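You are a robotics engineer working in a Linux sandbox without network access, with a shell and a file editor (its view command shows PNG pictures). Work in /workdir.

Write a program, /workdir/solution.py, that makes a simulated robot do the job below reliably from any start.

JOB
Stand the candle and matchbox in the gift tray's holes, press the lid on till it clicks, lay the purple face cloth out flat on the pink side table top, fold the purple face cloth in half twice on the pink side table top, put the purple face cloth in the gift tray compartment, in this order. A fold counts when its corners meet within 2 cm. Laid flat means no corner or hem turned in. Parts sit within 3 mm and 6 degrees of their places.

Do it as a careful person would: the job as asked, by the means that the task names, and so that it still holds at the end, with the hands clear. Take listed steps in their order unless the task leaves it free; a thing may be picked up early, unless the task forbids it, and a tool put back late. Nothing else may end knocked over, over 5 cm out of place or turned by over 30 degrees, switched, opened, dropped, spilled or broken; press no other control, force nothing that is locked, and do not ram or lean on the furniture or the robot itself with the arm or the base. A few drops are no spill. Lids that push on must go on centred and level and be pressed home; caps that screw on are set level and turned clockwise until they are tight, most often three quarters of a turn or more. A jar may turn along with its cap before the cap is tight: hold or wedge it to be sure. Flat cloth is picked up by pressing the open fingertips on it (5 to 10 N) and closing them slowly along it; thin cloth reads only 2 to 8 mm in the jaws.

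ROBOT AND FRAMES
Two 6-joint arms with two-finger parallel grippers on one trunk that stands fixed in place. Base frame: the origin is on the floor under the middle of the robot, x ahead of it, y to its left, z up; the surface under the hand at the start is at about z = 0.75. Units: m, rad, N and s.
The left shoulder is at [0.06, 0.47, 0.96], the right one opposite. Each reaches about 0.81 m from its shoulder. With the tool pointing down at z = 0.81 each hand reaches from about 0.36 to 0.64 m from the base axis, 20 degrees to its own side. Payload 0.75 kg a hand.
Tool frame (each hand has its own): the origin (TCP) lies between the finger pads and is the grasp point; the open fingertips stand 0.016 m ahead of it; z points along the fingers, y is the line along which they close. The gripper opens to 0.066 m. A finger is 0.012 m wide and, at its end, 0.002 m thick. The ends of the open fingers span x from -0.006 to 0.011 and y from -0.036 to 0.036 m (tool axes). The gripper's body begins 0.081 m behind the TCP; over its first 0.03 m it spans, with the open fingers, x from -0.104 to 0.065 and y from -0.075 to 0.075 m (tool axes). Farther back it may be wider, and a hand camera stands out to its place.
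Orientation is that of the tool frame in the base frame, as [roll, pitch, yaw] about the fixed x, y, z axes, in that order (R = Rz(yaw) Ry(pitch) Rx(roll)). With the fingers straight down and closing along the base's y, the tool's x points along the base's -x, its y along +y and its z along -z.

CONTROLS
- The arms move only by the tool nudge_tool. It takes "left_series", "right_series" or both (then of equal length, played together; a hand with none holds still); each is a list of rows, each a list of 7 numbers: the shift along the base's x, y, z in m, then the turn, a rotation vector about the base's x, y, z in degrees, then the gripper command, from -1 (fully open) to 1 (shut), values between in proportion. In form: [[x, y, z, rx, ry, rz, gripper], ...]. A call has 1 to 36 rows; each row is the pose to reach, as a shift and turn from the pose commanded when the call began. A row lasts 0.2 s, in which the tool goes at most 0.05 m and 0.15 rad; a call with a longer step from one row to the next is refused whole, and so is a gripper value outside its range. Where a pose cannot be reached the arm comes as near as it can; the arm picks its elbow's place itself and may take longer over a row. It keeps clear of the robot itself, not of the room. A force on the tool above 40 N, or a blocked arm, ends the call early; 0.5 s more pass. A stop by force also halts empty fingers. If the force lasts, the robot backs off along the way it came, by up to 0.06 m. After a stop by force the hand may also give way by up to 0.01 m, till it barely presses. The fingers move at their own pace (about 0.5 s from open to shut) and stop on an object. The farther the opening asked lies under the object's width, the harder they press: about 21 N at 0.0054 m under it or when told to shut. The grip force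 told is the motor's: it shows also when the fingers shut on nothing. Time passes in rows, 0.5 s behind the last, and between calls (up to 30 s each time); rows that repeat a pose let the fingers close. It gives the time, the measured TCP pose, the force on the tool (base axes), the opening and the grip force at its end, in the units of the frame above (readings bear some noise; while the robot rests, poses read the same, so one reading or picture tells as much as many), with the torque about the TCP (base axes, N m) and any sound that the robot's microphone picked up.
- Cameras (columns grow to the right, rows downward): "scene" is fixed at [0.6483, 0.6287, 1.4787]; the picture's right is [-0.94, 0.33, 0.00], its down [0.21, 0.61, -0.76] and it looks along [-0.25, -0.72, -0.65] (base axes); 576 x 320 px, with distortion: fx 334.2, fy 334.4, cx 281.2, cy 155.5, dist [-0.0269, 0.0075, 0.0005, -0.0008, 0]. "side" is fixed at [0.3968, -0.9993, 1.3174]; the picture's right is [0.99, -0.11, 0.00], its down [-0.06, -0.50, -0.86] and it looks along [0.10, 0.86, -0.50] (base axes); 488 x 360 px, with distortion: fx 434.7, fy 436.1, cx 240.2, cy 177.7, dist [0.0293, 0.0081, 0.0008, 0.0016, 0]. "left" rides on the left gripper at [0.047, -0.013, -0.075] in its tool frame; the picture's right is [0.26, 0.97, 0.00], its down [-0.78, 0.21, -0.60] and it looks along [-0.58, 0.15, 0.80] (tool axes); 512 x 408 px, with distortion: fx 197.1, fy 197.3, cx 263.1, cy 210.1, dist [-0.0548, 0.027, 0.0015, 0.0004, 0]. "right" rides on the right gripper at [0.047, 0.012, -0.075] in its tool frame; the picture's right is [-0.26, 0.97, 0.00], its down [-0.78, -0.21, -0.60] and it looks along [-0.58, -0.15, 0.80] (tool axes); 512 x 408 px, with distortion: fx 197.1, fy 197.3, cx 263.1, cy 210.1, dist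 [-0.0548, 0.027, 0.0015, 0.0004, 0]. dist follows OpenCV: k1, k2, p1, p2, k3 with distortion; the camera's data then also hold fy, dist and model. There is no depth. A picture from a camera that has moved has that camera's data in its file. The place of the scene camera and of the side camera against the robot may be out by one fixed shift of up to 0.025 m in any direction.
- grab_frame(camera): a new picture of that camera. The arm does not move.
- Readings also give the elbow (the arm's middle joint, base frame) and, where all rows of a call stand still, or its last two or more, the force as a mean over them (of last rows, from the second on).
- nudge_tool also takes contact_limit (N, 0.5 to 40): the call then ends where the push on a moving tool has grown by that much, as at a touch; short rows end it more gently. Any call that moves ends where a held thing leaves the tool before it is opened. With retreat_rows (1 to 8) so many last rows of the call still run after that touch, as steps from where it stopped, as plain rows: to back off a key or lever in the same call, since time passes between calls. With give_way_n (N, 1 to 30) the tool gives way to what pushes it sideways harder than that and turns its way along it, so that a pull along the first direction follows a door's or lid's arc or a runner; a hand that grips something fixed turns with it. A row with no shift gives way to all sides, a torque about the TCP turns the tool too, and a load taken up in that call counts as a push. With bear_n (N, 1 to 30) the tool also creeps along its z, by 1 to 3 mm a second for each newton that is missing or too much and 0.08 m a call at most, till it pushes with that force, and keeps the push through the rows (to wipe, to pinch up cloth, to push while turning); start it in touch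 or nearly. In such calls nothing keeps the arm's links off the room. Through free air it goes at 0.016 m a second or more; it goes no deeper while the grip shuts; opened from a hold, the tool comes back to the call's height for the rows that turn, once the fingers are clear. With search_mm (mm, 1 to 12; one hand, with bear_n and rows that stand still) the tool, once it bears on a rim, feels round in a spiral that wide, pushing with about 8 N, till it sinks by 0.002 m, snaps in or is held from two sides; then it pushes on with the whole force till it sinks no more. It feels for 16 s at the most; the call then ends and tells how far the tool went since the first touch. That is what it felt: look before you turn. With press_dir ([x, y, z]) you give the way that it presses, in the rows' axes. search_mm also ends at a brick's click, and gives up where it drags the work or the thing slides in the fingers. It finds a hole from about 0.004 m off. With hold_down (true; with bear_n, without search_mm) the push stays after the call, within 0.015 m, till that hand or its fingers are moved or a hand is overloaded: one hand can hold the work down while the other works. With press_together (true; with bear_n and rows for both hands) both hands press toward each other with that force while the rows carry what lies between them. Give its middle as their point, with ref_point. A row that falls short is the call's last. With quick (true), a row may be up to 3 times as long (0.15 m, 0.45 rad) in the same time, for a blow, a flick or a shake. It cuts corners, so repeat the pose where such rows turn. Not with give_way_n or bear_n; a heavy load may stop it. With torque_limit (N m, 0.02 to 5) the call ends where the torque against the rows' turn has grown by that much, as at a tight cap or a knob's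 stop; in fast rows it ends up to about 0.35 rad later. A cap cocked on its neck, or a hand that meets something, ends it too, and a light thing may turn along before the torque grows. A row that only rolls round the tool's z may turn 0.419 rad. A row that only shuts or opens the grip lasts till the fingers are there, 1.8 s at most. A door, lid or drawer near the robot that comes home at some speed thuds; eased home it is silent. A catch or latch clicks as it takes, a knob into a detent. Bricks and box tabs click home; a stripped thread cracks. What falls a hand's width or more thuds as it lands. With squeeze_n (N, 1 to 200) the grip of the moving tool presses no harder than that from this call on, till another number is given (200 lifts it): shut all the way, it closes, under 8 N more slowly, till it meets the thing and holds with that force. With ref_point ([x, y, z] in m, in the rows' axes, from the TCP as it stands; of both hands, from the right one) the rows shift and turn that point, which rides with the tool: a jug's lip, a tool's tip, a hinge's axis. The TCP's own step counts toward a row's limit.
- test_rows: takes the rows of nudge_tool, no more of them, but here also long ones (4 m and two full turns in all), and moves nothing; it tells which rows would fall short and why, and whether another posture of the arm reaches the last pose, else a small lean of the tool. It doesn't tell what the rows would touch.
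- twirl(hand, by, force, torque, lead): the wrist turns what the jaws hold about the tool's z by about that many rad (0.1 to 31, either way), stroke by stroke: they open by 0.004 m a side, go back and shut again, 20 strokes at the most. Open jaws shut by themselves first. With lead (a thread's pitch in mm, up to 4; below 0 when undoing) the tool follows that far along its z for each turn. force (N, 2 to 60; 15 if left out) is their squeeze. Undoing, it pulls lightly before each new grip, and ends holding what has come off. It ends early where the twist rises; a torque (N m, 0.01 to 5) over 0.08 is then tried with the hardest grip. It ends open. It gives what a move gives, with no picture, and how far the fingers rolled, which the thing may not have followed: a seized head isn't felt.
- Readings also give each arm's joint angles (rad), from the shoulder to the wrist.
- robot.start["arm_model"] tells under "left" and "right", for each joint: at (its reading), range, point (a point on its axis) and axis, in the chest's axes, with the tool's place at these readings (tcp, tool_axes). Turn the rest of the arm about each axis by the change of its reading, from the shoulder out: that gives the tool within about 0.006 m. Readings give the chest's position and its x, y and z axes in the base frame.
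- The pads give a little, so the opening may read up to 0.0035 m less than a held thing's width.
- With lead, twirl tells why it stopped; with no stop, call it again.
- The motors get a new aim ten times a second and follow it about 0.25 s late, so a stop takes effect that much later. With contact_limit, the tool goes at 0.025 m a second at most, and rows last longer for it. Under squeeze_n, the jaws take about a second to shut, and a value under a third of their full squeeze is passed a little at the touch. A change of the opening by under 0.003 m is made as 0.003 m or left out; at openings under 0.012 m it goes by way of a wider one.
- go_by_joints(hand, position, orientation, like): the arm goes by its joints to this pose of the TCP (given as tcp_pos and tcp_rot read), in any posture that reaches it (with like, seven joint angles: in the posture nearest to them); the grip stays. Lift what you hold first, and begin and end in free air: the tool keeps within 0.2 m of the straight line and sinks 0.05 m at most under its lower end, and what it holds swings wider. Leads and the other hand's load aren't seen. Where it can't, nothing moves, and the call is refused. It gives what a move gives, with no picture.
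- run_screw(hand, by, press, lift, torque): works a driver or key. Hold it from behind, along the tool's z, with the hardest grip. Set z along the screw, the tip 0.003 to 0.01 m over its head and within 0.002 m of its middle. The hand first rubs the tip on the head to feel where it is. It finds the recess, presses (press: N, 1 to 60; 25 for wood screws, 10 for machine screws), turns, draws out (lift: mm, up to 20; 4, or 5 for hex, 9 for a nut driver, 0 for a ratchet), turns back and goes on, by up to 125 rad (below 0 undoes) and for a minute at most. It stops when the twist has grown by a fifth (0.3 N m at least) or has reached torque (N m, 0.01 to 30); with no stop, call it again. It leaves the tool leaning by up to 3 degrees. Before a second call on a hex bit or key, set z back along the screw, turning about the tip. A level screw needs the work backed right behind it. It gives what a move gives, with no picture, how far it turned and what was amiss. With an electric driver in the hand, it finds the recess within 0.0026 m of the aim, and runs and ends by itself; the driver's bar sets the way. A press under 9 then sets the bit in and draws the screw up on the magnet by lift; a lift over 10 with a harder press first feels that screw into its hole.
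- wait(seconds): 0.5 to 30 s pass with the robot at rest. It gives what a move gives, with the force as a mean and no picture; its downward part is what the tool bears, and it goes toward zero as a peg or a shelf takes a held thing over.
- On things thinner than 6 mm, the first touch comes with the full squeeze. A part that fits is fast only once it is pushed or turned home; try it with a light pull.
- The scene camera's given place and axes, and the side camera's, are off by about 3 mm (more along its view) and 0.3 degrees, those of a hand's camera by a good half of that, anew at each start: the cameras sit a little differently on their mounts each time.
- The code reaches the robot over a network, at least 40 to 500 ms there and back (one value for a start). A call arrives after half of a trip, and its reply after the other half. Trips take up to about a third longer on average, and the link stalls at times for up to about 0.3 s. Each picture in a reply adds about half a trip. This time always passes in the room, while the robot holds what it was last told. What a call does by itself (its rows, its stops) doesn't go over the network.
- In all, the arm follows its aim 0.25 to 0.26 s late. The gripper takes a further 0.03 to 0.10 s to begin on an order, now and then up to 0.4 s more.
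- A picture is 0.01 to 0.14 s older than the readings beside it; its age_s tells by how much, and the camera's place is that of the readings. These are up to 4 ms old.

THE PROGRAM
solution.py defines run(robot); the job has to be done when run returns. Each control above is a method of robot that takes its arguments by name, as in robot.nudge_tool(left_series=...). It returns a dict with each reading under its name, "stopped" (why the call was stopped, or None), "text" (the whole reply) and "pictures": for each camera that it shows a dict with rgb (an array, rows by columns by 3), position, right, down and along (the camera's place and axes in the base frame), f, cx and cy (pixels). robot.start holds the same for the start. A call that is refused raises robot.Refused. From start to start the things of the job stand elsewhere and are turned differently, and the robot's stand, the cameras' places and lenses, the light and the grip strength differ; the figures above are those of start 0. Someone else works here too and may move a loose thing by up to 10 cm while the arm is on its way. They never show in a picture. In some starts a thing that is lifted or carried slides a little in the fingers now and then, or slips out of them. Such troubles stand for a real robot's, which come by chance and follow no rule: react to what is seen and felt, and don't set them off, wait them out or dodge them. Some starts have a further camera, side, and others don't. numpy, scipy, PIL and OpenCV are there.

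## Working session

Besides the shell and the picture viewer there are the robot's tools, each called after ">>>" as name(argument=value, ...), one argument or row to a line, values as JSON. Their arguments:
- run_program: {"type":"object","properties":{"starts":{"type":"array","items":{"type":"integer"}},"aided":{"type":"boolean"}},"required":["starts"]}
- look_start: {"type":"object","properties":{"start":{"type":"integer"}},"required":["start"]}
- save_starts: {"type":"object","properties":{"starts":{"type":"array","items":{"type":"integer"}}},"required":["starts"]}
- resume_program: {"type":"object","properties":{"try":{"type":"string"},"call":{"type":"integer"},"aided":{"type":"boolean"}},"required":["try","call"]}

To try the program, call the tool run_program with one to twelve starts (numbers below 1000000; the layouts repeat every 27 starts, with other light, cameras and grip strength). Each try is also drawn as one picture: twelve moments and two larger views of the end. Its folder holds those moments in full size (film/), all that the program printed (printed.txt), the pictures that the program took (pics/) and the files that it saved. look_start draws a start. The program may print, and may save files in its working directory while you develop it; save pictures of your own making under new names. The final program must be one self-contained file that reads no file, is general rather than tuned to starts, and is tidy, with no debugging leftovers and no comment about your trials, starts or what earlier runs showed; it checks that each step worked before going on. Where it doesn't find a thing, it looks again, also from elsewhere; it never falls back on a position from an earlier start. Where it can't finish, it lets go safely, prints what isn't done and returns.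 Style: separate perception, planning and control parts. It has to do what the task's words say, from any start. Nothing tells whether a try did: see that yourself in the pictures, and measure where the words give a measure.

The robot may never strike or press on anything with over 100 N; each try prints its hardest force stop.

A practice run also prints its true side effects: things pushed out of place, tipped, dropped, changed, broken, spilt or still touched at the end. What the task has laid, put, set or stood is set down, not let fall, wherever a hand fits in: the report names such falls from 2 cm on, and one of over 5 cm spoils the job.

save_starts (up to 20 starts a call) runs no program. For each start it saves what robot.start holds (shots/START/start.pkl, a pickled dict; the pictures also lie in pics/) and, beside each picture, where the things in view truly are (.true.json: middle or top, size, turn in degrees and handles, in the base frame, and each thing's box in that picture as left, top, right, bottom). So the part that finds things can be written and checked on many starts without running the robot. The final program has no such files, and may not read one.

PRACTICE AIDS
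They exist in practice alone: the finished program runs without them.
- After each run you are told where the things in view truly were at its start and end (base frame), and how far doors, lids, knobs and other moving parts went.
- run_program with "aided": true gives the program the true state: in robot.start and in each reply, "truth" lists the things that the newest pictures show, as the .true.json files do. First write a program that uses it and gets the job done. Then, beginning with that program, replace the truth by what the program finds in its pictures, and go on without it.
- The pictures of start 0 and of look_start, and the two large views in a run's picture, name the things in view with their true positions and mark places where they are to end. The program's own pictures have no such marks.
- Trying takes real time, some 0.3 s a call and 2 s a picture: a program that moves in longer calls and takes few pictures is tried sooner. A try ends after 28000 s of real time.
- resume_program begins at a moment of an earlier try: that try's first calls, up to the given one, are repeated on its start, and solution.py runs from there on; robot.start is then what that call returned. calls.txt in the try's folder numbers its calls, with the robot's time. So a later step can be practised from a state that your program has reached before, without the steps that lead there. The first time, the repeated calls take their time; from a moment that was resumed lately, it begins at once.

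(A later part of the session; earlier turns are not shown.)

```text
truly, at the end (base frame, m): lavender tin candle middle [0.404, -0.28, 0.781], turned 80.0 degrees; teal matchbox middle [0.306, -0.28, 0.773], turned 90.0 degrees; gold tin lid middle [0.404, -0.28, 0.803], turned -104.0 degrees; purple face cloth middle [0.362, -0.138, 0.769], its own corners [[0.425, -0.074, 0.758], [0.426, -0.074, 0.777], [0.427, -0.063, 0.768], [0.42, -0.074, 0.764]], 26% lying open; pink side table top top [0.483, -0.058, 0.75], turned -90.0 degrees; gift tray compartment top [0.362, -0.142, 0.755], turned -90.0 degrees; wooden gift tray middle [0.362, -0.181, 0.762], turned -90.0 degrees; small film bag middle [0.443, 0.506, 0.752]; pink glass bead middle [0.394, 0.567, 0.757], turned -50.0 degrees; snow globe middle [0.619, 0.475, 0.894], turned -90.0 degrees; steel tweezers middle [0.268, 0.592, 0.754], turned 1.0 degrees; tweezers leaf middle [0.255, 0.601, 0.755], turned to -0.0 degrees (shut 6.0, open 0.0); white thread spool middle [0.596, 0.402, 0.778], turned -90.0 degrees; boxed eraser middle [0.606, 0.356, 0.782], turned -94.0 degrees; clear craft case lid middle [0.631, 0.341, 0.82], turned to -0.0 degrees (shut 0.0, open 170.0); pink bauble middle [0.605, 0.28, 0.785], turned -90.0 degrees
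truly, parts that move: clear craft case lid turns from 0 (shut) to 170 (open) degrees: -0 at the start, -0 to -0 on the way, -0 at the end; tweezers leaf turns from 6 (shut) to 0 (open) degrees: -0 at the start, -0 to -0 on the way, -0 at the end; upper organiser drawer slides from 0 (shut) to 62 (open) mm: 0 at the start, 0 to 0 on the way, 0 at the end; bright pink case lid turns from 0 (shut) to 170 (open) degrees: 0 at the start, 0 to 0 on the way, 0 at the end; pale pink case lid turns from 0 (shut) to 170 (open) degrees: 0 at the start, 0 to 0 on the way, 0 at the end; pink table drawer slides from 0 (shut) to 210 (open) mm: 0 at the start, 0 to 0 on the way, 0 at the end

start 147: the program ran to its end; ended at 1352 s after 714 calls; force stops 0; side effects: none; picture: runs/039_start147/film.png
truly, at the start (base frame, m): lavender tin candle middle [0.64, -0.086, 0.776], turned -71.0 degrees; teal matchbox middle [0.347, -0.428, 0.768], turned -59.0 degrees; gold tin lid middle [0.588, -0.286, 0.758], turned -105.0 degrees; purple face cloth middle [0.577, -0.506, 0.771], its own corners [[0.577, -0.429, 0.753], [0.525, -0.514, 0.753], [0.612, -0.644, 0.753], [0.648, -0.421, 0.754]], 34% lying open; pink side table top top [0.533, -0.058, 0.75], turned -90.0 degrees; gift tray compartment top [0.412, -0.141, 0.755], turned -90.0 degrees; curled wax shaving middle [0.415, 0.586, 0.751], turned 45.0 degrees; curled wax shaving middle [0.413, 0.596, 0.751], turned 50.0 degrees; pink glass bead middle [0.444, 0.567, 0.757], turned -50.0 degrees; curled wax shaving middle [0.421, 0.58, 0.751], turned 47.0 degrees; curled wax shaving middle [0.41, 0.611, 0.751], turned 33.0 degrees; curled wax shaving middle [0.405, 0.567, 0.751], turned 0.0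 degrees; curled wax shaving middle [0.388, 0.568, 0.751], turned 105.0 degrees; curled wax shaving middle [0.378, 0.579, 0.751], turned -2.0 degrees; curled wax shaving middle [0.402, 0.618, 0.751], turned 21.0 degrees; curled wax shaving middle [0.379, 0.568, 0.751], turned 81.0 degrees
truly, at the end (base frame, m): lavender tin candle middle [0.456, -0.279, 0.781], turned -78.0 degrees; teal matchbox middle [0.357, -0.28, 0.773], turned 90.0 degrees; gold tin lid middle [0.456, -0.279, 0.802], turned -90.0 degrees; purple face cloth middle [0.408, -0.138, 0.768], its own corners [[0.47, -0.074, 0.774], [0.469, -0.062, 0.761], [0.472, -0.075, 0.763], [0.468, -0.073, 0.758]], 26% lying open; pink side table top top [0.533, -0.058, 0.75], turned -90.0 degrees; gift tray compartment top [0.413, -0.142, 0.755], turned -90.0 degrees; wooden gift tray middle [0.413, -0.181, 0.762], turned -90.0 degrees; small film bag middle [0.494, 0.506, 0.752]; snow globe middle [0.67, 0.475, 0.894], turned -90.0 degrees; steel tweezers middle [0.318, 0.592, 0.754], turned 1.0 degrees; white thread spool middle [0.647, 0.402, 0.778], turned -90.0 degrees; boxed eraser middle [0.656, 0.356, 0.782], turned -94.0 degrees; clear craft case lid middle [0.681, 0.341, 0.82], turned to -0.0 degrees (shut 0.0, open 170.0); pink bauble middle [0.655, 0.28, 0.785], turned -90.0 degrees; teal mini stamp middle [0.663, 0.399, 0.782], turned -90.0 degrees; upper organiser drawer middle [0.666, 0.477, 0.816], slid to 0.0 (shut 0.0, open 0.062)
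truly, parts that move: clear craft case lid turns from 0 (shut) to 170 (open) degrees: -0 at the start, -0 to -0 on the way, -0 at the end; upper organiser drawer slides from 0 (shut) to 62 (open) mm: 0 at the start, 0 to 0 on the way, 0 at the end; tweezers leaf turns from 6 (shut) to 0 (open) degrees: -0 at the start, -0 to -0 on the way, -0 at the end; bright pink case lid turns from 0 (shut) to 170 (open) degrees: 0 at the start, 0 to 0 on the way, 0 at the end; pink table drawer slides from 0 (shut) to 210 (open) mm: 0 at the start, 0 to 0 on the way, 0 at the end; pale pink case lid turns from 0 (shut) to 170 (open) degrees: 0 at the start, 0 to 0 on the way, 0 at the end

start 148: the program ran to its end; ended at 3021 s after 1803 calls; force stops 0; side effects: none; picture: runs/039_start148/film.png
truly, at the start (base frame, m): lavender tin candle middle [0.597, -0.164, 0.776], turned 7.0 degrees; teal matchbox middle [0.432, -0.459, 0.768], turned -12.0 degrees; gold tin lid middle [0.618, -0.264, 0.758], turned -89.0 degrees; purple face cloth middle [0.53, -0.464, 0.771], its own corners [[0.507, -0.391, 0.757], [0.481, -0.494, 0.753], [0.599, -0.587, 0.753], [0.577, -0.368, 0.754]], 33% lying open; pink side table top top [0.533, -0.058, 0.75], turned -90.0 degrees; gift tray compartment top [0.412, -0.141, 0.755], turned -90.0 degrees; wooden gift tray middle [0.412, -0.18, 0.762], turned -90.0 degrees; toy frog middle [0.702, 0.053, 0.814], turned -104.0 degrees; toy mouse middle [0.708, 0.104, 0.803], turned -104.0 degrees; toy duck middle [0.71, 0.138, 0.792], turned -98.0 degrees; toy crab middle [0.698, 0.176, 0.797], turned -98.0 degrees; toy owl middle [0.762, 0.051, 0.846], turned -104.0 degrees; toy lamb middle [0.698, 0.212, 0.796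], turned -98.0 degrees; toy pig middle [0.761, 0.099, 0.847], turned -104.0 degrees; clear display stand middle [0.734, 0.126, 0.783], turned -90.0 degrees; pink bauble middle [0.655, 0.28, 0.785], turned -90.0 degrees
truly, at the end (base frame, m): lavender tin candle middle [0.456, -0.281, 0.781], turned 4.0 degrees; teal matchbox middle [0.358, -0.282, 0.773], turned 91.0 degrees; gold tin lid middle [0.456, -0.281, 0.802], turned -84.0 degrees; purple face cloth middle [0.412, -0.14, 0.769], its own corners [[0.472, -0.074, 0.758], [0.478, -0.075, 0.763], [0.474, -0.064, 0.777], [0.474, -0.082, 0.781]], 26% lying open; pink side table top top [0.533, -0.058, 0.75], turned -90.0 degrees; gift tray compartment top [0.413, -0.143, 0.755], turned -90.0 degrees; wooden gift tray middle [0.414, -0.182, 0.762], turned -90.0 degrees; small film bag middle [0.493, 0.506, 0.752]; steel tweezers middle [0.318, 0.592, 0.754], turned 1.0 degrees; snow globe middle [0.669, 0.475, 0.894], turned -90.0 degrees; white thread spool middle [0.646, 0.402, 0.778], turned -90.0 degrees; boxed eraser middle [0.656, 0.356, 0.782], turned -94.0 degrees; clear craft case lid middle [0.681, 0.341, 0.82], turned to -0.0 degrees (shut 0.0, open 170.0); pink bauble middle [0.655, 0.28, 0.785], turned -90.0 degrees; teal mini stamp middle [0.663, 0.399, 0.782], turned -90.0 degrees; upper organiser drawer middle [0.666, 0.477, 0.816], slid to 0.0 (shut 0.0, open 0.062)
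truly, parts that move: clear craft case lid turns from 0 (shut) to 170 (open) degrees: -0 at the start, -0 to -0 on the way, -0 at the end; upper organiser drawer slides from 0 (shut) to 62 (open) mm: 0 at the start, 0 to 0 on the way, 0 at the end; tweezers leaf turns from 6 (shut) to 0 (open) degrees: -0 at the start, -0 to -0 on the way, -0 at the end; pale pink case lid turns from 0 (shut) to 170 (open) degrees: 0 at the start, 0 to 0 on the way, 0 at the end; bright pink case lid turns from 0 (shut) to 170 (open) degrees: 0 at the start, 0 to 0 on the way, 0 at the end; pink table drawer slides from 0 (shut) to 210 (open) mm: 0 at the start, 0 to 0 on the way, 0 at the end; lower organiser drawer slides from 0 (shut) to 62 (open) mm: 0 at the start, 0 to 0 on the way, 0 at the end

start 149: the program ran to its end; ended at 104 s after 90 calls; force stops 0; side effects: none; picture: runs/039_start149/film.png
truly, at the start (base frame, m): lavender tin candle middle [0.649, -0.109, 0.776], turned 65.0 degrees; teal matchbox middle [0.323, -0.38, 0.768], turned 130.0 degrees; gold tin lid middle [0.637, -0.201, 0.758], turned 77.0 degrees; purple face cloth middle [0.514, -0.456, 0.771], its own corners [[0.515, -0.375, 0.757], [0.46, -0.462, 0.753], [0.536, -0.597, 0.753], [0.589, -0.377, 0.755]], 34% lying open; pink side table top top [0.533, -0.058, 0.75], turned -90.0 degrees; gift tray compartment top [0.412, -0.141, 0.755], turned -90.0 degrees; wooden gift tray middle [0.412, -0.18, 0.762], turned -90.0 degrees; toy frog middle [0.702, 0.053, 0.814], turned -104.0 degrees; toy mouse middle [0.708, 0.104, 0.803], turned -104.0 degrees; toy crab middle [0.698, 0.176, 0.797], turned -98.0 degrees; toy duck middle [0.71, 0.138, 0.792], turned -98.0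 degrees; toy owl middle [0.762, 0.051, 0.846], turned -104.0 degrees; toy pig middle [0.761, 0.099, 0.847], turned -104.0 degrees; toy lamb middle [0.698, 0.212, 0.796], turned -98.0 degrees; clear display stand middle [0.734, 0.126, 0.783], turned -90.0 degrees; pink bauble middle [0.655, 0.28, 0.785], turned -90.0 degrees
truly, at the end (base frame, m): lavender tin candle middle [0.454, -0.278, 0.781], turned 59.0 degrees; teal matchbox middle [0.323, -0.38, 0.768], turned 130.0 degrees; gold tin lid middle [0.637, -0.201, 0.758], turned 77.0 degrees; purple face cloth middle [0.514, -0.456, 0.771], its own corners [[0.515, -0.375, 0.757], [0.46, -0.462, 0.753], [0.536, -0.597, 0.753], [0.589, -0.377, 0.755]], 34% lying open; pink side table top top [0.533, -0.058, 0.75], turned -90.0 degrees; gift tray compartment top [0.412, -0.141, 0.755], turned -90.0 degrees; wooden gift tray middle [0.412, -0.18, 0.762], turned -90.0 degrees; small film bag middle [0.494, 0.506, 0.752]; snow globe middle [0.67, 0.475, 0.894], turned -90.0 degrees; boxed eraser middle [0.656, 0.356, 0.782], turned -94.0 degrees; clear craft case lid middle [0.681, 0.341, 0.82], turned to -0.0 degrees (shut 0.0, open 170.0); pink bauble middle [0.655, 0.28, 0.785], turned -90.0 degrees; upper organiser drawer middle [0.666, 0.477, 0.816], slid to 0.0 (shut 0.0, open 0.062); clear craft case middle [0.694, 0.341, 0.82], turned -90.0 degrees; pale pink case lid middle [0.718, 0.382, 0.842], turned to 0.0 degrees (shut 0.0, open 170.0); bright pink case lid middle [0.718, 0.296, 0.847], turned to 0.0 degrees (shut 0.0, open 170.0)
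truly, parts that move: clear craft case lid turns from 0 (shut) to 170 (open) degrees: -0 at the start, -0 to -0 on the way, -0 at the end; upper organiser drawer slides from 0 (shut) to 62 (open) mm: 0 at the start, 0 to 0 on the way, 0 at the end; pale pink case lid turns from 0 (shut) to 170 (open) degrees: 0 at the start, 0 to 0 on the way, 0 at the end; bright pink case lid turns from 0 (shut) to 170 (open) degrees: 0 at the start, 0 to 0 on the way, 0 at the end; lower organiser drawer slides from 0 (shut) to 62 (open) mm: 0 at the start, 0 to 0 on the way, 0 at the end
Stopped: the matchbox was not found. Not done: stand the matchbox in its slot; put the lid on; press the lid home; lay the cloth out and fold it twice; put the cloth in the compartment.

start 150: the program ran to its end; ended at 959 s after 588 calls; force stops 0; side effects: none; picture: runs/039_start150/film.png
truly, at the start (base frame, m): lavender tin candle middle [0.663, -0.146, 0.776], turned 1.0 degrees; teal matchbox middle [0.371, -0.4, 0.768], turned -13.0 degrees; gold tin lid middle [0.603, -0.279, 0.758], turned -44.0 degrees; purple face cloth middle [0.552, -0.462, 0.77], its own corners [[0.533, -0.394, 0.754], [0.498, -0.489, 0.753], [0.619, -0.602, 0.753], [0.593, -0.352, 0.753]], 37% lying open; pink side table top top [0.533, -0.058, 0.75], turned -90.0 degrees; gift tray compartment top [0.412, -0.141, 0.755], turned -90.0 degrees; wooden gift tray middle [0.412, -0.18, 0.762], turned -90.0 degrees; toy frog middle [0.702, 0.053, 0.814], turned -104.0 degrees
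truly, at the end (base frame, m): lavender tin candle middle [0.457, -0.277, 0.781], turned 0.0 degrees; teal matchbox middle [0.358, -0.278, 0.773], turned 89.0 degrees; gold tin lid middle [0.457, -0.277, 0.802], turned -37.0 degrees; purple face cloth middle [0.504, 0.09, 0.763], its own corners [[0.568, 0.152, 0.759], [0.574, 0.159, 0.763], [0.57, 0.149, 0.772], [0.569, 0.152, 0.753]], 27% lying open; pink side table top top [0.533, -0.058, 0.75], turned -90.0 degrees; gift tray compartment top [0.415, -0.14, 0.755], turned -90.0 degrees; wooden gift tray middle [0.415, -0.179, 0.762], turned -90.0 degrees; pink bauble middle [0.655, 0.28, 0.785], turned -90.0 degrees; toy crab middle [0.698, 0.176, 0.797], turned -98.0 degrees; toy lamb middle [0.698, 0.212, 0.796], turned -98.0 degrees; bright pink case lid middle [0.718, 0.296, 0.847], turned to 0.0 degrees (shut 0.0, open 170.0); clear craft case lid middle [0.681, 0.341, 0.82], turned to -0.0 degrees (shut 0.0, open 170.0); toy mouse middle [0.708, 0.104, 0.803], turned -104.0 degrees; toy duck middle [0.71, 0.138, 0.792], turned -98.0 degrees; boxed eraser middle [0.656, 0.356, 0.782], turned -94.0 degrees; bright pink case middle [0.73, 0.296, 0.846], turned -90.0 degrees
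truly, parts that move: tweezers leaf turns from 6 (shut) to 0 (open) degrees: -0 at the start, -0 to -0 on the way, -0 at the end; clear craft case lid turns from 0 (shut) to 170 (open) degrees: -0 at the start, -0 to -0 on the way, -0 at the end; upper organiser drawer slides from 0 (shut) to 62 (open) mm: 0 at the start, 0 to 0 on the way, 0 at the end; bright pink case lid turns from 0 (shut) to 170 (open) degrees: 0 at the start, 0 to 0 on the way, 0 at the end; pink table drawer slides from 0 (shut) to 210 (open) mm: 0 at the start, 0 to 0 on the way, 0 at the end; pale pink case lid turns from 0 (shut) to 170 (open) degrees: 0 at the start, 0 to 0 on the way, 0 at the end
Stopped: the cloth is not in the compartment. Not done: put the cloth in the compartment.

start 151: the program ran to its end; ended at 383 s after 248 calls; force stops 0; side effects: none; picture: runs/039_start151/film.png
truly, at the start (base frame, m): lavender tin candle middle [0.594, -0.073, 0.776], turned -84.0 degrees; teal matchbox middle [0.34, -0.372, 0.768], turned 28.0 degrees; gold tin lid middle [0.61, -0.277, 0.758], turned -91.0 degrees; purple face cloth middle [0.613, -0.489, 0.772], its own corners [[0.621, -0.413, 0.753], [0.563, -0.491, 0.753], [0.626, -0.63, 0.753], [0.702, -0.422, 0.754]], 33% lying open; pink side table top top [0.533, -0.058, 0.75], turned -90.0 degrees; gift tray compartment top [0.412, -0.141, 0.755], turned -90.0 degrees; pink glass bead middle [0.444, 0.567, 0.757], turned -50.0 degrees; curled wax shaving middle [0.41, 0.611, 0.751], turned 33.0 degrees; green paint tube cap middle [0.658, 0.579, 0.911], turned 178.0 degrees; curled wax shaving middle [0.378, 0.579, 0.751], turned -2.0 degrees; curled wax shaving middle [0.378, 0.615,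 0.751], turned 53.0 degrees; green resin bow middle [0.444, 0.593, 0.752], turned -110.0 degrees; candle tin middle [0.337, 0.639, 0.763], turned -90.0 degrees; green glass bead middle [0.463, 0.587, 0.756], turned -10.0 degrees; black resin bow middle [0.437, 0.623, 0.752], turned -90.0 degrees; cream glass bead middle [0.456, 0.629, 0.755], turned 10.0 degrees
truly, at the end (base frame, m): lavender tin candle middle [0.457, -0.277, 0.781], turned -96.0 degrees; teal matchbox middle [0.359, -0.278, 0.773], turned 90.0 degrees; gold tin lid middle [0.457, -0.277, 0.802], turned -84.0 degrees; purple face cloth middle [0.415, -0.139, 0.769], its own corners [[0.479, -0.072, 0.766], [0.478, -0.073, 0.773], [0.479, -0.075, 0.758], [0.472, -0.072, 0.763]], 26% lying open; pink side table top top [0.533, -0.058, 0.75], turned -90.0 degrees; gift tray compartment top [0.415, -0.14, 0.755], turned -90.0 degrees; wooden gift tray middle [0.415, -0.179, 0.762], turned -90.0 degrees; small film bag middle [0.494, 0.506, 0.752]; pink table drawer middle [0.427, 0.387, 0.675], slid to 0.0 (shut 0.0, open 0.21); steel tweezers middle [0.318, 0.592, 0.754], turned 1.0 degrees; snow globe middle [0.67, 0.475, 0.894], turned -90.0 degrees; tweezers leaf middle [0.305, 0.6, 0.755], turned to -0.0 degrees (shut 6.0, open 0.0); white thread spool middle [0.647, 0.402, 0.778], turned -90.0 degrees; boxed eraser middle [0.656, 0.356, 0.782], turned -94.0 degrees; clear craft case lid middle [0.681, 0.341, 0.82], turned to -0.0 degrees (shut 0.0, open 170.0); pink bauble middle [0.655, 0.28, 0.785], turned -90.0 degrees
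truly, parts that move: pink table drawer slides from 0 (shut) to 210 (open) mm: 0 at the start, 0 to 0 on the way, 0 at the end; tweezers leaf turns from 6 (shut) to 0 (open) degrees: -0 at the start, -0 to -0 on the way, -0 at the end; clear craft case lid turns from 0 (shut) to 170 (open) degrees: -0 at the start, -0 to -0 on the way, -0 at the end; bright pink case lid turns from 0 (shut) to 170 (open) degrees: 0 at the start, 0 to 0 on the way, 0 at the end; pale pink case lid turns from 0 (shut) to 170 (open) degrees: 0 at the start, 0 to 0 on the way, 0 at the end; lower organiser drawer slides from 0 (shut) to 62 (open) mm: 0 at the start, 0 to 0 on the way, 0 at the end

start 152: the program ran to its end; ended at 2265 s after 1418 calls; force stops 0; side effects: none; picture: runs/039_start152/film.png
truly, at the start (base frame, m): lavender tin candle middle [0.548, -0.247, 0.776], turned -179.0 degrees; teal matchbox middle [0.355, -0.398, 0.768], turned -119.0 degrees; gold tin lid middle [0.586, -0.123, 0.758], turned -67.0 degrees; purple face cloth middle [0.496, -0.488, 0.773], its own corners [[0.477, -0.419, 0.756], [0.457, -0.518, 0.753], [0.565, -0.615, 0.753], [0.517, -0.406, 0.753]], 31% lying open; pink side table top top [0.483, -0.058, 0.75], turned -90.0 degrees; gift tray compartment top [0.362, -0.141, 0.755], turned -90.0 degrees; pink glass bead middle [0.394, 0.567, 0.757], turned -50.0 degrees; green glass bead middle [0.413, 0.587, 0.756], turned -10.0 degrees; purple glass bead middle [0.428, 0.574, 0.756], turned 50.0 degrees; yellow glass bead middle [0.425, 0.609, 0.756], turned -70.0 degrees; green resin bow middle [0.394, 0.593, 0.752], turned -110.0 degrees; cream glass bead middle [0.44, 0.604, 0.755], turned 30.0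 degrees; brown resin bow middle [0.408, 0.61, 0.752], turned -15.0 degrees; grey glass bead middle [0.424, 0.626, 0.756], turned -90.0 degrees; curled wax shaving middle [0.371, 0.58, 0.751], turned 47.0 degrees; cream glass bead middle [0.406, 0.629, 0.755], turned 10.0 degrees
truly, at the end (base frame, m): lavender tin candle middle [0.407, -0.278, 0.781], turned -174.0 degrees; teal matchbox middle [0.309, -0.278, 0.773], turned -89.0 degrees; gold tin lid middle [0.407, -0.278, 0.802], turned -68.0 degrees; purple face cloth middle [0.365, -0.134, 0.768], its own corners [[0.434, -0.072, 0.759], [0.427, -0.076, 0.785], [0.431, -0.067, 0.774], [0.43, -0.068, 0.763]], 25% lying open; pink side table top top [0.483, -0.058, 0.75], turned -90.0 degrees; gift tray compartment top [0.365, -0.14, 0.755], turned -90.0 degrees; wooden gift tray middle [0.365, -0.179, 0.762], turned -90.0 degrees; small film bag middle [0.443, 0.506, 0.752]; pink table drawer middle [0.377, 0.387, 0.675], slid to 0.0 (shut 0.0, open 0.21); steel tweezers middle [0.268, 0.592, 0.754], turned 1.0 degrees; snow globe middle [0.619, 0.475, 0.894], turned -90.0 degrees; tweezers leaf middle [0.255, 0.601, 0.755], turned to -0.0 degrees (shut 6.0, open 0.0); white thread spool middle [0.596, 0.402, 0.778], turned -90.0 degrees; boxed eraser middle [0.606, 0.356, 0.782], turned -94.0 degrees; clear craft case lid middle [0.631, 0.341, 0.82], turned to -0.0 degrees (shut 0.0, open 170.0); pink bauble middle [0.605, 0.28, 0.785], turned -90.0 degrees
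truly, parts that move: pink table drawer slides from 0 (shut) to 210 (open) mm: 0 at the start, 0 to 0 on the way, 0 at the end; tweezers leaf turns from 6 (shut) to 0 (open) degrees: -0 at the start, -0 to -0 on the way, -0 at the end; clear craft case lid turns from 0 (shut) to 170 (open) degrees: -0 at the start, -0 to -0 on the way, -0 at the end; upper organiser drawer slides from 0 (shut) to 62 (open) mm: 0 at the start, 0 to 0 on the way, 0 at the end; bright pink case lid turns from 0 (shut) to 170 (open) degrees: 0 at the start, 0 to 0 on the way, 0 at the end; pale pink case lid turns from 0 (shut) to 170 (open) degrees: 0 at the start, 0 to 0 on the way, 0 at the end; lower organiser drawer slides from 0 (shut) to 62 (open) mm: 0 at the start, 0 to 0 on the way, 0 at the end

start 153: the program ran to its end; ended at 527 s after 368 calls; force stops 0; side effects: none; picture: runs/039_start153/film.png
truly, at the start (base frame, m): lavender tin candle middle [0.615, -0.088, 0.776], turned 7.0 degrees; teal matchbox middle [0.627, -0.298, 0.768], turned 114.0 degrees; gold tin lid middle [0.604, -0.207, 0.758], turned 0.0 degrees; purple face cloth middle [0.515, -0.473, 0.771], its own corners [[0.521, -0.395, 0.753], [0.464, -0.477, 0.753], [0.53, -0.614, 0.753], [0.598, -0.395, 0.754]], 34% lying open; pink side table top top [0.533, -0.058, 0.75], turned -90.0 degrees; gift tray compartment top [0.412, -0.141, 0.755], turned -90.0 degrees; wooden gift tray middle [0.412, -0.18, 0.762], turned -90.0 degrees; toy frog middle [0.702, 0.053, 0.814], turned -104.0 degrees; toy mouse middle [0.708, 0.104, 0.803], turned -104.0 degrees; toy crab middle [0.698, 0.176, 0.797], turned -98.0 degrees; toy duck middle [0.71, 0.138, 0.792], turned -98.0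 degrees; toy owl middle [0.762, 0.051, 0.846], turned -104.0 degrees; toy lamb middle [0.698, 0.212, 0.796], turned -98.0 degrees; toy pig middle [0.761, 0.099, 0.847], turned -104.0 degrees; clear display stand middle [0.734, 0.126, 0.783], turned -90.0 degrees; pink bauble middle [0.655, 0.28, 0.785], turned -90.0 degrees
truly, at the end (base frame, m): lavender tin candle middle [0.457, -0.278, 0.781], turned 0.0 degrees; teal matchbox middle [0.359, -0.277, 0.773], turned 90.0 degrees; gold tin lid middle [0.457, -0.278, 0.802], turned -1.0 degrees; purple face cloth middle [0.416, -0.138, 0.768], its own corners [[0.479, -0.074, 0.763], [0.481, -0.077, 0.758], [0.483, -0.078, 0.777], [0.483, -0.064, 0.766]], 26% lying open; pink side table top top [0.533, -0.058, 0.75], turned -90.0 degrees; gift tray compartment top [0.415, -0.139, 0.755], turned -90.0 degrees; wooden gift tray middle [0.415, -0.178, 0.762], turned -90.0 degrees; small film bag middle [0.493, 0.506, 0.752]; snow globe middle [0.669, 0.475, 0.894], turned -90.0 degrees; white thread spool middle [0.646, 0.402, 0.778], turned -90.0 degrees; boxed eraser middle [0.656, 0.356, 0.782], turned -94.0 degrees; clear craft case lid middle [0.681, 0.341, 0.82], turned to -0.0 degrees (shut 0.0, open 170.0); pink bauble middle [0.655, 0.28, 0.785], turned -90.0 degrees; teal mini stamp middle [0.663, 0.399, 0.782], turned -90.0 degrees; upper organiser drawer middle [0.666, 0.477, 0.816], slid to 0.0 (shut 0.0, open 0.062); clear craft case middle [0.694, 0.341, 0.82], turned -90.0 degrees
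truly, parts that move: clear craft case lid turns from 0 (shut) to 170 (open) degrees: -0 at the start, -0 to -0 on the way, -0 at the end; bright pink case lid turns from 0 (shut) to 170 (open) degrees: 0 at the start, 0 to 0 on the way, 0 at the end; upper organiser drawer slides from 0 (shut) to 62 (open) mm: 0 at the start, 0 to 0 on the way, 0 at the end; lower organiser drawer slides from 0 (shut) to 62 (open) mm: 0 at the start, 0 to 0 on the way, 0 at the end; pale pink case lid turns from 0 (shut) to 170 (open) degrees: 0 at the start, 0 to 0 on the way, 0 at the end; pink table drawer slides from 0 (shut) to 210 (open) mm: 0 at the start, 0 to 0 on the way, 0 at the end; tweezers leaf turns from 6 (shut) to 0 (open) degrees: -0 at the start, -0 to -0 on the way, -0 at the end

start 154: the program ran to its end; ended at 895 s after 597 calls; force stops 0; side effects: none; picture: runs/039_start154/film.png
truly, at the start (base frame, m): lavender tin candle middle [0.594, -0.069, 0.776], turned -102.0 degrees; teal matchbox middle [0.342, -0.371, 0.768], turned 27.0 degrees; gold tin lid middle [0.43, -0.407, 0.758], turned 90.0 degrees; purple face cloth middle [0.564, -0.435, 0.771], its own corners [[0.564, -0.357, 0.753], [0.51, -0.441, 0.753], [0.59, -0.574, 0.753], [0.64, -0.352, 0.754]], 34% lying open; pink side table top top [0.533, -0.058, 0.75], turned -90.0 degrees; gift tray compartment top [0.412, -0.141, 0.755], turned -90.0 degrees; pink glass bead middle [0.444, 0.567, 0.757], turned -50.0 degrees; curled wax shaving middle [0.415, 0.586, 0.751], turned 45.0 degrees; curled wax shaving middle [0.405, 0.567, 0.751], turned 0.0 degrees; curled wax shaving middle [0.421, 0.58, 0.751], turned 47.0 degrees; curled wax shaving middle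 [0.413, 0.597, 0.751], turned 50.0 degrees; curled wax shaving middle [0.388, 0.568, 0.751], turned 105.0 degrees; curled wax shaving middle [0.419, 0.566, 0.751], turned 38.0 degrees; curled wax shaving middle [0.377, 0.579, 0.751], turned -2.0 degrees; curled wax shaving middle [0.379, 0.568, 0.751], turned 81.0 degrees; curled wax shaving middle [0.41, 0.611, 0.751], turned 33.0 degrees
truly, at the end (base frame, m): lavender tin candle middle [0.458, -0.276, 0.781], turned -112.0 degrees; teal matchbox middle [0.36, -0.278, 0.773], turned 91.0 degrees; gold tin lid middle [0.458, -0.276, 0.802], turned 108.0 degrees; purple face cloth middle [0.415, -0.134, 0.768], its own corners [[0.479, -0.06, 0.769], [0.48, -0.067, 0.763], [0.479, -0.067, 0.758], [0.475, -0.072, 0.779]], 25% lying open; pink side table top top [0.533, -0.058, 0.75], turned -90.0 degrees; gift tray compartment top [0.415, -0.139, 0.755], turned -89.0 degrees; wooden gift tray middle [0.415, -0.178, 0.762], turned -89.0 degrees; small film bag middle [0.493, 0.506, 0.752]; steel tweezers middle [0.318, 0.592, 0.754], turned 1.0 degrees; snow globe middle [0.669, 0.475, 0.894], turned -90.0 degrees; tweezers leaf middle [0.305, 0.601, 0.755], turned to -0.0 degrees (shut 6.0, open 0.0); white thread spool middle [0.646, 0.402, 0.778], turned -90.0 degrees; boxed eraser middle [0.656, 0.356, 0.782], turned -94.0 degrees; clear craft case lid middle [0.681, 0.341, 0.82], turned to -0.0 degrees (shut 0.0, open 170.0); pink bauble middle [0.655, 0.28, 0.785], turned -90.0 degrees; teal mini stamp middle [0.663, 0.399, 0.782], turned -90.0 degrees
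truly, parts that move: tweezers leaf turns from 6 (shut) to 0 (open) degrees: -0 at the start, -0 to -0 on the way, -0 at the end; clear craft case lid turns from 0 (shut) to 170 (open) degrees: -0 at the start, -0 to -0 on the way, -0 at the end; upper organiser drawer slides from 0 (shut) to 62 (open) mm: 0 at the start, 0 to 0 on the way, 0 at the end; bright pink case lid turns from 0 (shut) to 170 (open) degrees: 0 at the start, 0 to 0 on the way, 0 at the end; pale pink case lid turns from 0 (shut) to 170 (open) degrees: 0 at the start, 0 to 0 on the way, 0 at the end; pink table drawer slides from 0 (shut) to 210 (open) mm: 0 at the start, 0 to 0 on the way, 0 at the end; lower organiser drawer slides from 0 (shut) to 62 (open) mm: 0 at the start, 0 to 0 on the way, 0 at the end
```

```bash
cd /workdir; ls runs/039_start149 runs/039_start149/pics | tr '\n' ' '; echo; head -c 900 runs/039_start150/calls.txt; echo; cat runs/039_start149/pics/$(ls runs/039_start149/pics | grep right.json | tail -1); cat dev/src/22_parts.py | sed -n 60,255p
```

```text
runs/039_start149: calls.txt film film.png pics printed.txt solution.py  runs/039_start149/pics: 000_left.json 000_left.png 000_right.json 000_right.png 000_scene.json 000_scene.png 000_side.json 000_side.png 002_left.json 002_left.png 003_right.json 003_right.png 007_right.json 007_right.png 009_right.json 009_right.png 012_right.json 012_right.png 014_right.json 014_right.png 019_right.json 019_right.png 021_right.json 021_right.png 024_right.json 024_right.png 027_right.json 027_right.png 029_right.json 029_right.png 032_right.json 032_right.png 035_right.json 035_right.png 038_right.json 038_right.png 041_right.json 041_right.png 043_right.json 043_right.png 046_right.json 046_right.png 052_right.json 052_right.png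 055_right.json 055_right.png 058_right.json 058_right.png 060_right.json 060_right.png 063_right.json 063_right.png 070_right.json 070_right.png 075_right.json 075_right.png 078_right.json 078_right.png 080_right.json 080_right.png 082_right.json 082_right.png 085_right.json 085_right.png 087_right.json 087_right.png 090_right.json 090_right.png 092_right.json 092_right.png 095_right.json 095_right.png 097_right.json 097_right.png 100_right.json 100_right.png 102_right.json 102_right.png 105_right.json 105_right.png 
1 3.2 s nudge_tool
2 3.4 s grab_frame
3 3.8 s grab_frame
4 7.6 s nudge_tool
5 9.2 s nudge_tool
6 9.5 s grab_frame
7 12.1 s nudge_tool
8 12.3 s grab_frame
9 14.1 s nudge_tool
10 14.4 s grab_frame
11 16.7 s nudge_tool
12 17.0 s grab_frame
13 18.7 s nudge_tool
14 19.7 s nudge_tool
15 20.8 s nudge_tool
16 21.0 s grab_frame
17 22.2 s nudge_tool
18 23.1 s nudge_tool
19 24.3 s nudge_tool
20 24.5 s grab_frame
21 25.7 s nudge_tool
22 27.3 s nudge_tool
23 27.5 s grab_frame
24 31.7 s nudge_tool
25 32.0 s grab_frame
26 33.8 s nudge_tool
27 34.0 s grab_frame
28 35.5 s nudge_tool
29 36.5 s nudge_tool
30 37.6 s nudge_tool
31 37.8 s grab_frame
32 39.3 s nudge_tool
33 40.2 s nudge_tool
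34 41.4 s nudge_tool
35 42.4 s nudge_tool
36 43.7 s nudge_tool
37 45.3 s nudge_tool
38 47.0 s nudge_tool
39 47.3 s grab_frame
40 49.3 s nudge_tool
41 51.1 s nudge_tool
42 52.9 s nudge_tool
43 53.1 s grab_frame
44 55.5 s nu
{"position": [0.4042, -0.0754, 1.0689], "right": [-0.5262, 0.8363, 0.1541], "down": [0.5464, 0.1937, 0.8148], "along": [0.6516, 0.5129, -0.5589], "f": 197.1, "cx": 263.1, "cy": 210.1, "fy": 197.3, "dist": [-0.0548, 0.027, 0.0015, 0.0004, 0], "model": "radial", "age_s": 0.045}        """The pose in which the part, so turned, rests at a height over the table."""
        return frame(rotation, at_height(xy, height - self.lowest(frame(rotation))))


def circle(radius, z):
    return np.c_[radius * heading(np.linspace(0, 2 * np.pi, 72, endpoint=False)).T, np.full(72, z)]


class Candle(Solid):
    name, size, least_score = "candle", np.array([0.056, 0.056, 0.052]), 0.45
    contrast, inner_contrast = (0.5, 1.0, 0.0, 0.0), (0.3, -1.0, 0.0, 0.0)
    corners = np.r_[circle(0.0276, -0.026), circle(0.028, 0.0127), circle(0.0261, 0.026)]
    bore, wax_top = 0.0248, 0.0178

    def colours(self, view, plain):
        return view.wax, ~plain & ~view.card

    def inner_edges(self, eye):
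        """The border of the wax as seen through the tin's mouth."""
        levels, rings = (self.wax_top, self.size[2] / 2), []
        for z, other in (levels, levels[::-1]):
            ring = circle(self.bore, z)
            through = eye + (ring - eye) * (other - eye[2]) / (z - eye[2])
            rings.append(ring[(np.hypot(*through[:, :2].T) < self.bore) & (eye[2] > levels[1])])
        ring = np.concatenate(rings)
        return ring, unit(ring * [1, 1, 0])

    def misfit(self, view, pose):
        border = carry(pose, self.inner_edges(carry(invert(pose), view.pose[:3, 3]))[0])
        wax = np.zeros(view.wax.shape, np.uint8)
        if len(border):
            cv2.fillConvexPoly(wax, cv2.convexHull(np.int32(np.round(view.project(border)))), 1)
        shown = self.silhouette(view, pose) & ~view.hidden
        return np.sum((wax != view.wax) & shown) / (1 + shown.sum())


class Lid(Solid):
    name, size = "lid", np.array([0.058, 0.058, 0.016])
    contrast = inner_contrast = (0.0, 1.0, 0.0, 0.0)
    corners = np.r_[circle(0.0284, -0.008), circle(0.0288, 0.0073)]

    def colours(self, view, plain):
        """It mirrors the lamp as white and the table as copper."""
        redness, blueness, light = view.colour[:3]
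        metal = view.gold | (redness > 0.42) & (blueness < -0.1) & ~view.dark
        return metal, metal | view.yellow & ~plain | (light > 0.35) & ~view.pink


class Matchbox(Solid):
    name, size, is_round, least_score = "matchbox", np.array([0.053, 0.015, 0.037]), False, 0.9
    corners = np.r_[np.c_[rectangle([1, 1]), [-1] * 4], np.c_[rectangle([1, 1]), [1] * 4]] * size / 2

    def colours(self, view, plain):
        return view.card, ~plain & ~view.gold & ~view.wax

    def inner_edges(self, eye):
        """Where the dark top meets the pale end that faces the eye."""
        out = np.array([np.sign(eye[0]), 0, 0])
        across = np.linspace(-0.8, 0.8, 16 * int(abs(eye[0]) > 0.6 * self.size[0]))
        return (out + UP + np.outer(across, [0, 1, 0])) * self.size / 2, np.tile(out, (len(across), 1))

    def misfit(self, view, pose):
        """It has to show some card, and its pale lettering lies in the upper half of a face."""
        card, eye = view.card[self.silhouette(view, pose)], carry(invert(pose), view.pose[:3, 3])
        line = np.linspace([-0.018, 0.0075, 0.0075], [0.018, 0.0075, 0.0075], 30) * [1, np.sign(eye[1]), 1]
        upper, lower = (sample(view.colour[2], view.project(carry(pose, line * [1, 1, way]))).mean() for way in (1, -1))
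        return 0.5 * (card.sum() < 0.08 * len(card)) + 0.1 * (lower > upper + 0.05)


CANDLE, MATCHBOX, LID = Candle(), Matchbox(), Lid()


class Sighting:
    """Evidence for one part in one view, which may show other parts at known poses."""

    TUMBLED = [0.005, 0.005, 0.002, 0.1, 0.1, 0.1]

    def __init__(self, view, solid, world, others=()):
        self.view, self.solid, self.world = copy(view), solid, world
        plain = view.pink | view.purple | (view.yellow & ~view.gold & world.tray_mask(view, 0.002))
        self.marks, own = solid.colours(view, plain)
        for other, pose in others:
            own &= self.marks | ~grown(other.silhouette(view, pose), 2)
        self.votes = np.float32(np.where(own, view.table | view.gold | self.marks, -1) * ~view.hidden)
        if solid.contrast is None:
            self.view.hidden = np.zeros_like(view.hidden)

    def slide(self, pose, reach):
        """Shift a pose, level, to where its silhouette best covers the part's colours. Also gives a score."""
        view = self.view
        outline = view.project(self.solid.hull(view, pose))
        middle = view.project(pose[:3, 3])
        scale = view.focal[0] / np.linalg.norm(pose[:3, 3] - view.pose[:3, 3])
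        band, reach = int(0.003 * scale) + 2, int(reach * scale) + 1
        low = np.floor(outline.min(axis=0)) - band
        size = np.minimum(outline.max(axis=0) - low, 500).astype(int) + band + 2
        inside = cv2.fillConvexPoly(np.zeros(size[::-1], np.uint8), np.int32(16 * (outline - low)), 1, shift=4) > 0
        kernel = np.float32(np.where(inside, 1, -1) * grown(inside, band))
        patch = cv2.warpAffine(self.votes, np.c_[np.eye(2), reach - low], tuple(map(int, size + 2 * reach)))
        _, score, _, best = cv2.minMaxLoc(cv2.matchTemplate(patch, kernel, cv2.TM_CCORR))
        place = view.ground(middle + best - reach, pose[2, 3] - TABLE_Z)[0]
        return frame(pose[:3, :3], place), score / np.abs(kernel).sum()

    def refine(self, pose, spread, radii, axes=np.eye(3)):
        """Move the part's edges onto the picture's; spread says how far it may shift along and turn about some axes.

        Returns the pose and the share of its visible edges that lie on one.
        """
        view, solid, start, stiffness = self.view, self.solid, pose, np.kron(np.eye(2), axes) / spread
        prior = stiffness @ stiffness.T
        for radius in radii:
            edges = solid.edges(view, pose)
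            points, tangents, outwards, inner = (values[view.sees(edges[0])] for values in edges)
            if len(points) < 12:
                return pose, 0.0
            normals = view.normals(points, tangents, outwards)
            contrast = solid.contrast and np.where(inner[:, None], solid.inner_contrast, solid.contrast)
            pixels, found = view.find_edges(points, normals, radius, contrast)
            if solid.contrast:
                found &= np.where(inner, sample(self.marks, pixels - 2 * normals) > 0.5,
                                  sample(self.votes, pixels + 2.5 * normals) < 0)
            local = carry(invert(pose), points)
            for _ in range(3):
                points = carry(pose, local)
                errors = np.sum((view.project(points) - pixels) * normals, axis=1)
                slopes = view.slopes(points, normals)
                jacobian = np.c_[slopes, np.cross(points - pose[:3, 3], slopes)]
                weighted = jacobian.T * found * robust_weights(errors, 0.7 * radius) / 1.5 ** 2
                pull = weighted @ errors + prior @ twist_between(start, pose)
                pose = twisted(pose, -np.linalg.solve(weighted @ jacobian + prior, pull))
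        return pose, np.mean(found & (np.abs(errors) < 1.2))

    def track(self, pose, reach, least=0.45):
        """The part's pose if it stands within reach of where it did, else None."""
        pose, score = self.slide(pose, reach)
        spread = [0.005, 0.005, 1e-4, 1e-4, 1e-4, 1e-4 if self.solid.is_round else 0.15]
        pose, share = self.refine(pose, spread if stands(pose) else self.TUMBLED, (6, 4, 3, 2))
        return pose if score > 0.85 or score > 0.4 and share > least else None

    def seems_reversed(self, pose):
        """Whether the part's colours show its top at the other end."""
        pose = self.slide(pose, 0.012)[0]
        return self.solid.misfit(self.view, pose) > self.solid.misfit(self.view, upside_down(pose)) + 0.04

    def in_jaws(self, pose, tool):
        """The pose of a held part, which can only have slid and swung between the pads."""
        spread = [0.003, 0.0003, 0.003, 0.005, 0.06, 0.005]
        best, share = self.refine(pose, spread, (3, 2), tool[:3, :3])
        for x, z, swing in product((-0.004, 0, 0.004), (0, 0.004, 0.008), (-0.2, 0, 0.2)) if share < 0.7 else []:
            moved = tool @ frame(turn([0, swing, 0]), (x, 0, z)) @ invert(tool) @ pose
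            other, other_share = self.refine(moved, spread, (6, 3, 2), tool[:3, :3])
            if other_share > share + 0.15:
                best, share = other, other_share - 0.15
        return best

    def at_rest(self, xy, rotation):
        """The pose in which the part, so turned, rests at a point. Only upright will it stay on the candle."""
        corners = self.solid.corners @ rotation.T
        floor = np.minimum(self.world.floor(xy[:2] + 0.85 * corners[:, :2]),
                           np.inf if stands(rotation) else TRAY_HEIGHT)
        return frame(rotation, at_height(xy, np.max(floor - corners[:, 2])))

    def spots(self, mask, least):
        """Where the largest patches of a mask lie, if on the working part of the table."""
        middles = [np.argwhere(blob).mean(axis=0)[::-1] for blob in blobs(mask & self.view.table, least)[:8]]
        spots = self.view.ground(middles, 0.75 * self.solid.size[2]) if middles else np.zeros((0, 3))
        return spots[self.world.is_work_area(spots)]

    def search(self):
        """The pose of the part if it stands anywhere in the picture, else None."""
        options = [self.slide(self.at_rest(spot, rotation), 0.025)
                   for spot in self.spots(self.marks & (self.votes != 0), 12) for rotation in self.solid.standing()]
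        pose, score = max(options, key=lambda option: option[1], default=(None, 0))
        if score < min(0.55, self.solid.least_score):
            return None
        return self.track(self.at_rest(pose[:3, 3], pose[:3, :3]), 0.003)

    def search_fallen(self, spots=None):
        """The pose of the part, however it lies near some spots or anywhere in the picture, else None."""
        view, solid, options, best = self.view, self.solid, [], (self.solid.least_score, None)
        if spots is None:
            smooth = cv2.GaussianBlur(self.votes, (0, 0), 4)
            spots = self.spots(grown(smooth > np.maximum(0.1, cv2.dilate(smooth, np.ones((31, 31))) - 0.1), 2), 1)
        for spot, rotation in product(spots, solid.standing() + solid.fallen()):
            pose = frame(rotation, spot)
            for reach in (0.03, 0.008, 0.004):
                pose, score = self.slide(self.at_rest(pose[:3, 3], rotation), reach)
            options.append((score - solid.misfit(view, pose), pose))
        for _, pose in sorted(options, key=lambda option: -option[0])[:12]:
            pose, share = self.refine(pose, self.TUMBLED, (5, 3, 2))
            score = self.slide(pose, 0)[1] - solid.misfit(view, pose) + share / 2
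            best = max(best, (score, pose), key=lambda option: option[0])
        if best[1] is None or not stands(best[1]):
            return best[1]
        return self.at_rest(best[1][:3, 3], turn(UP * bearing(best[1][:, 0])))
```

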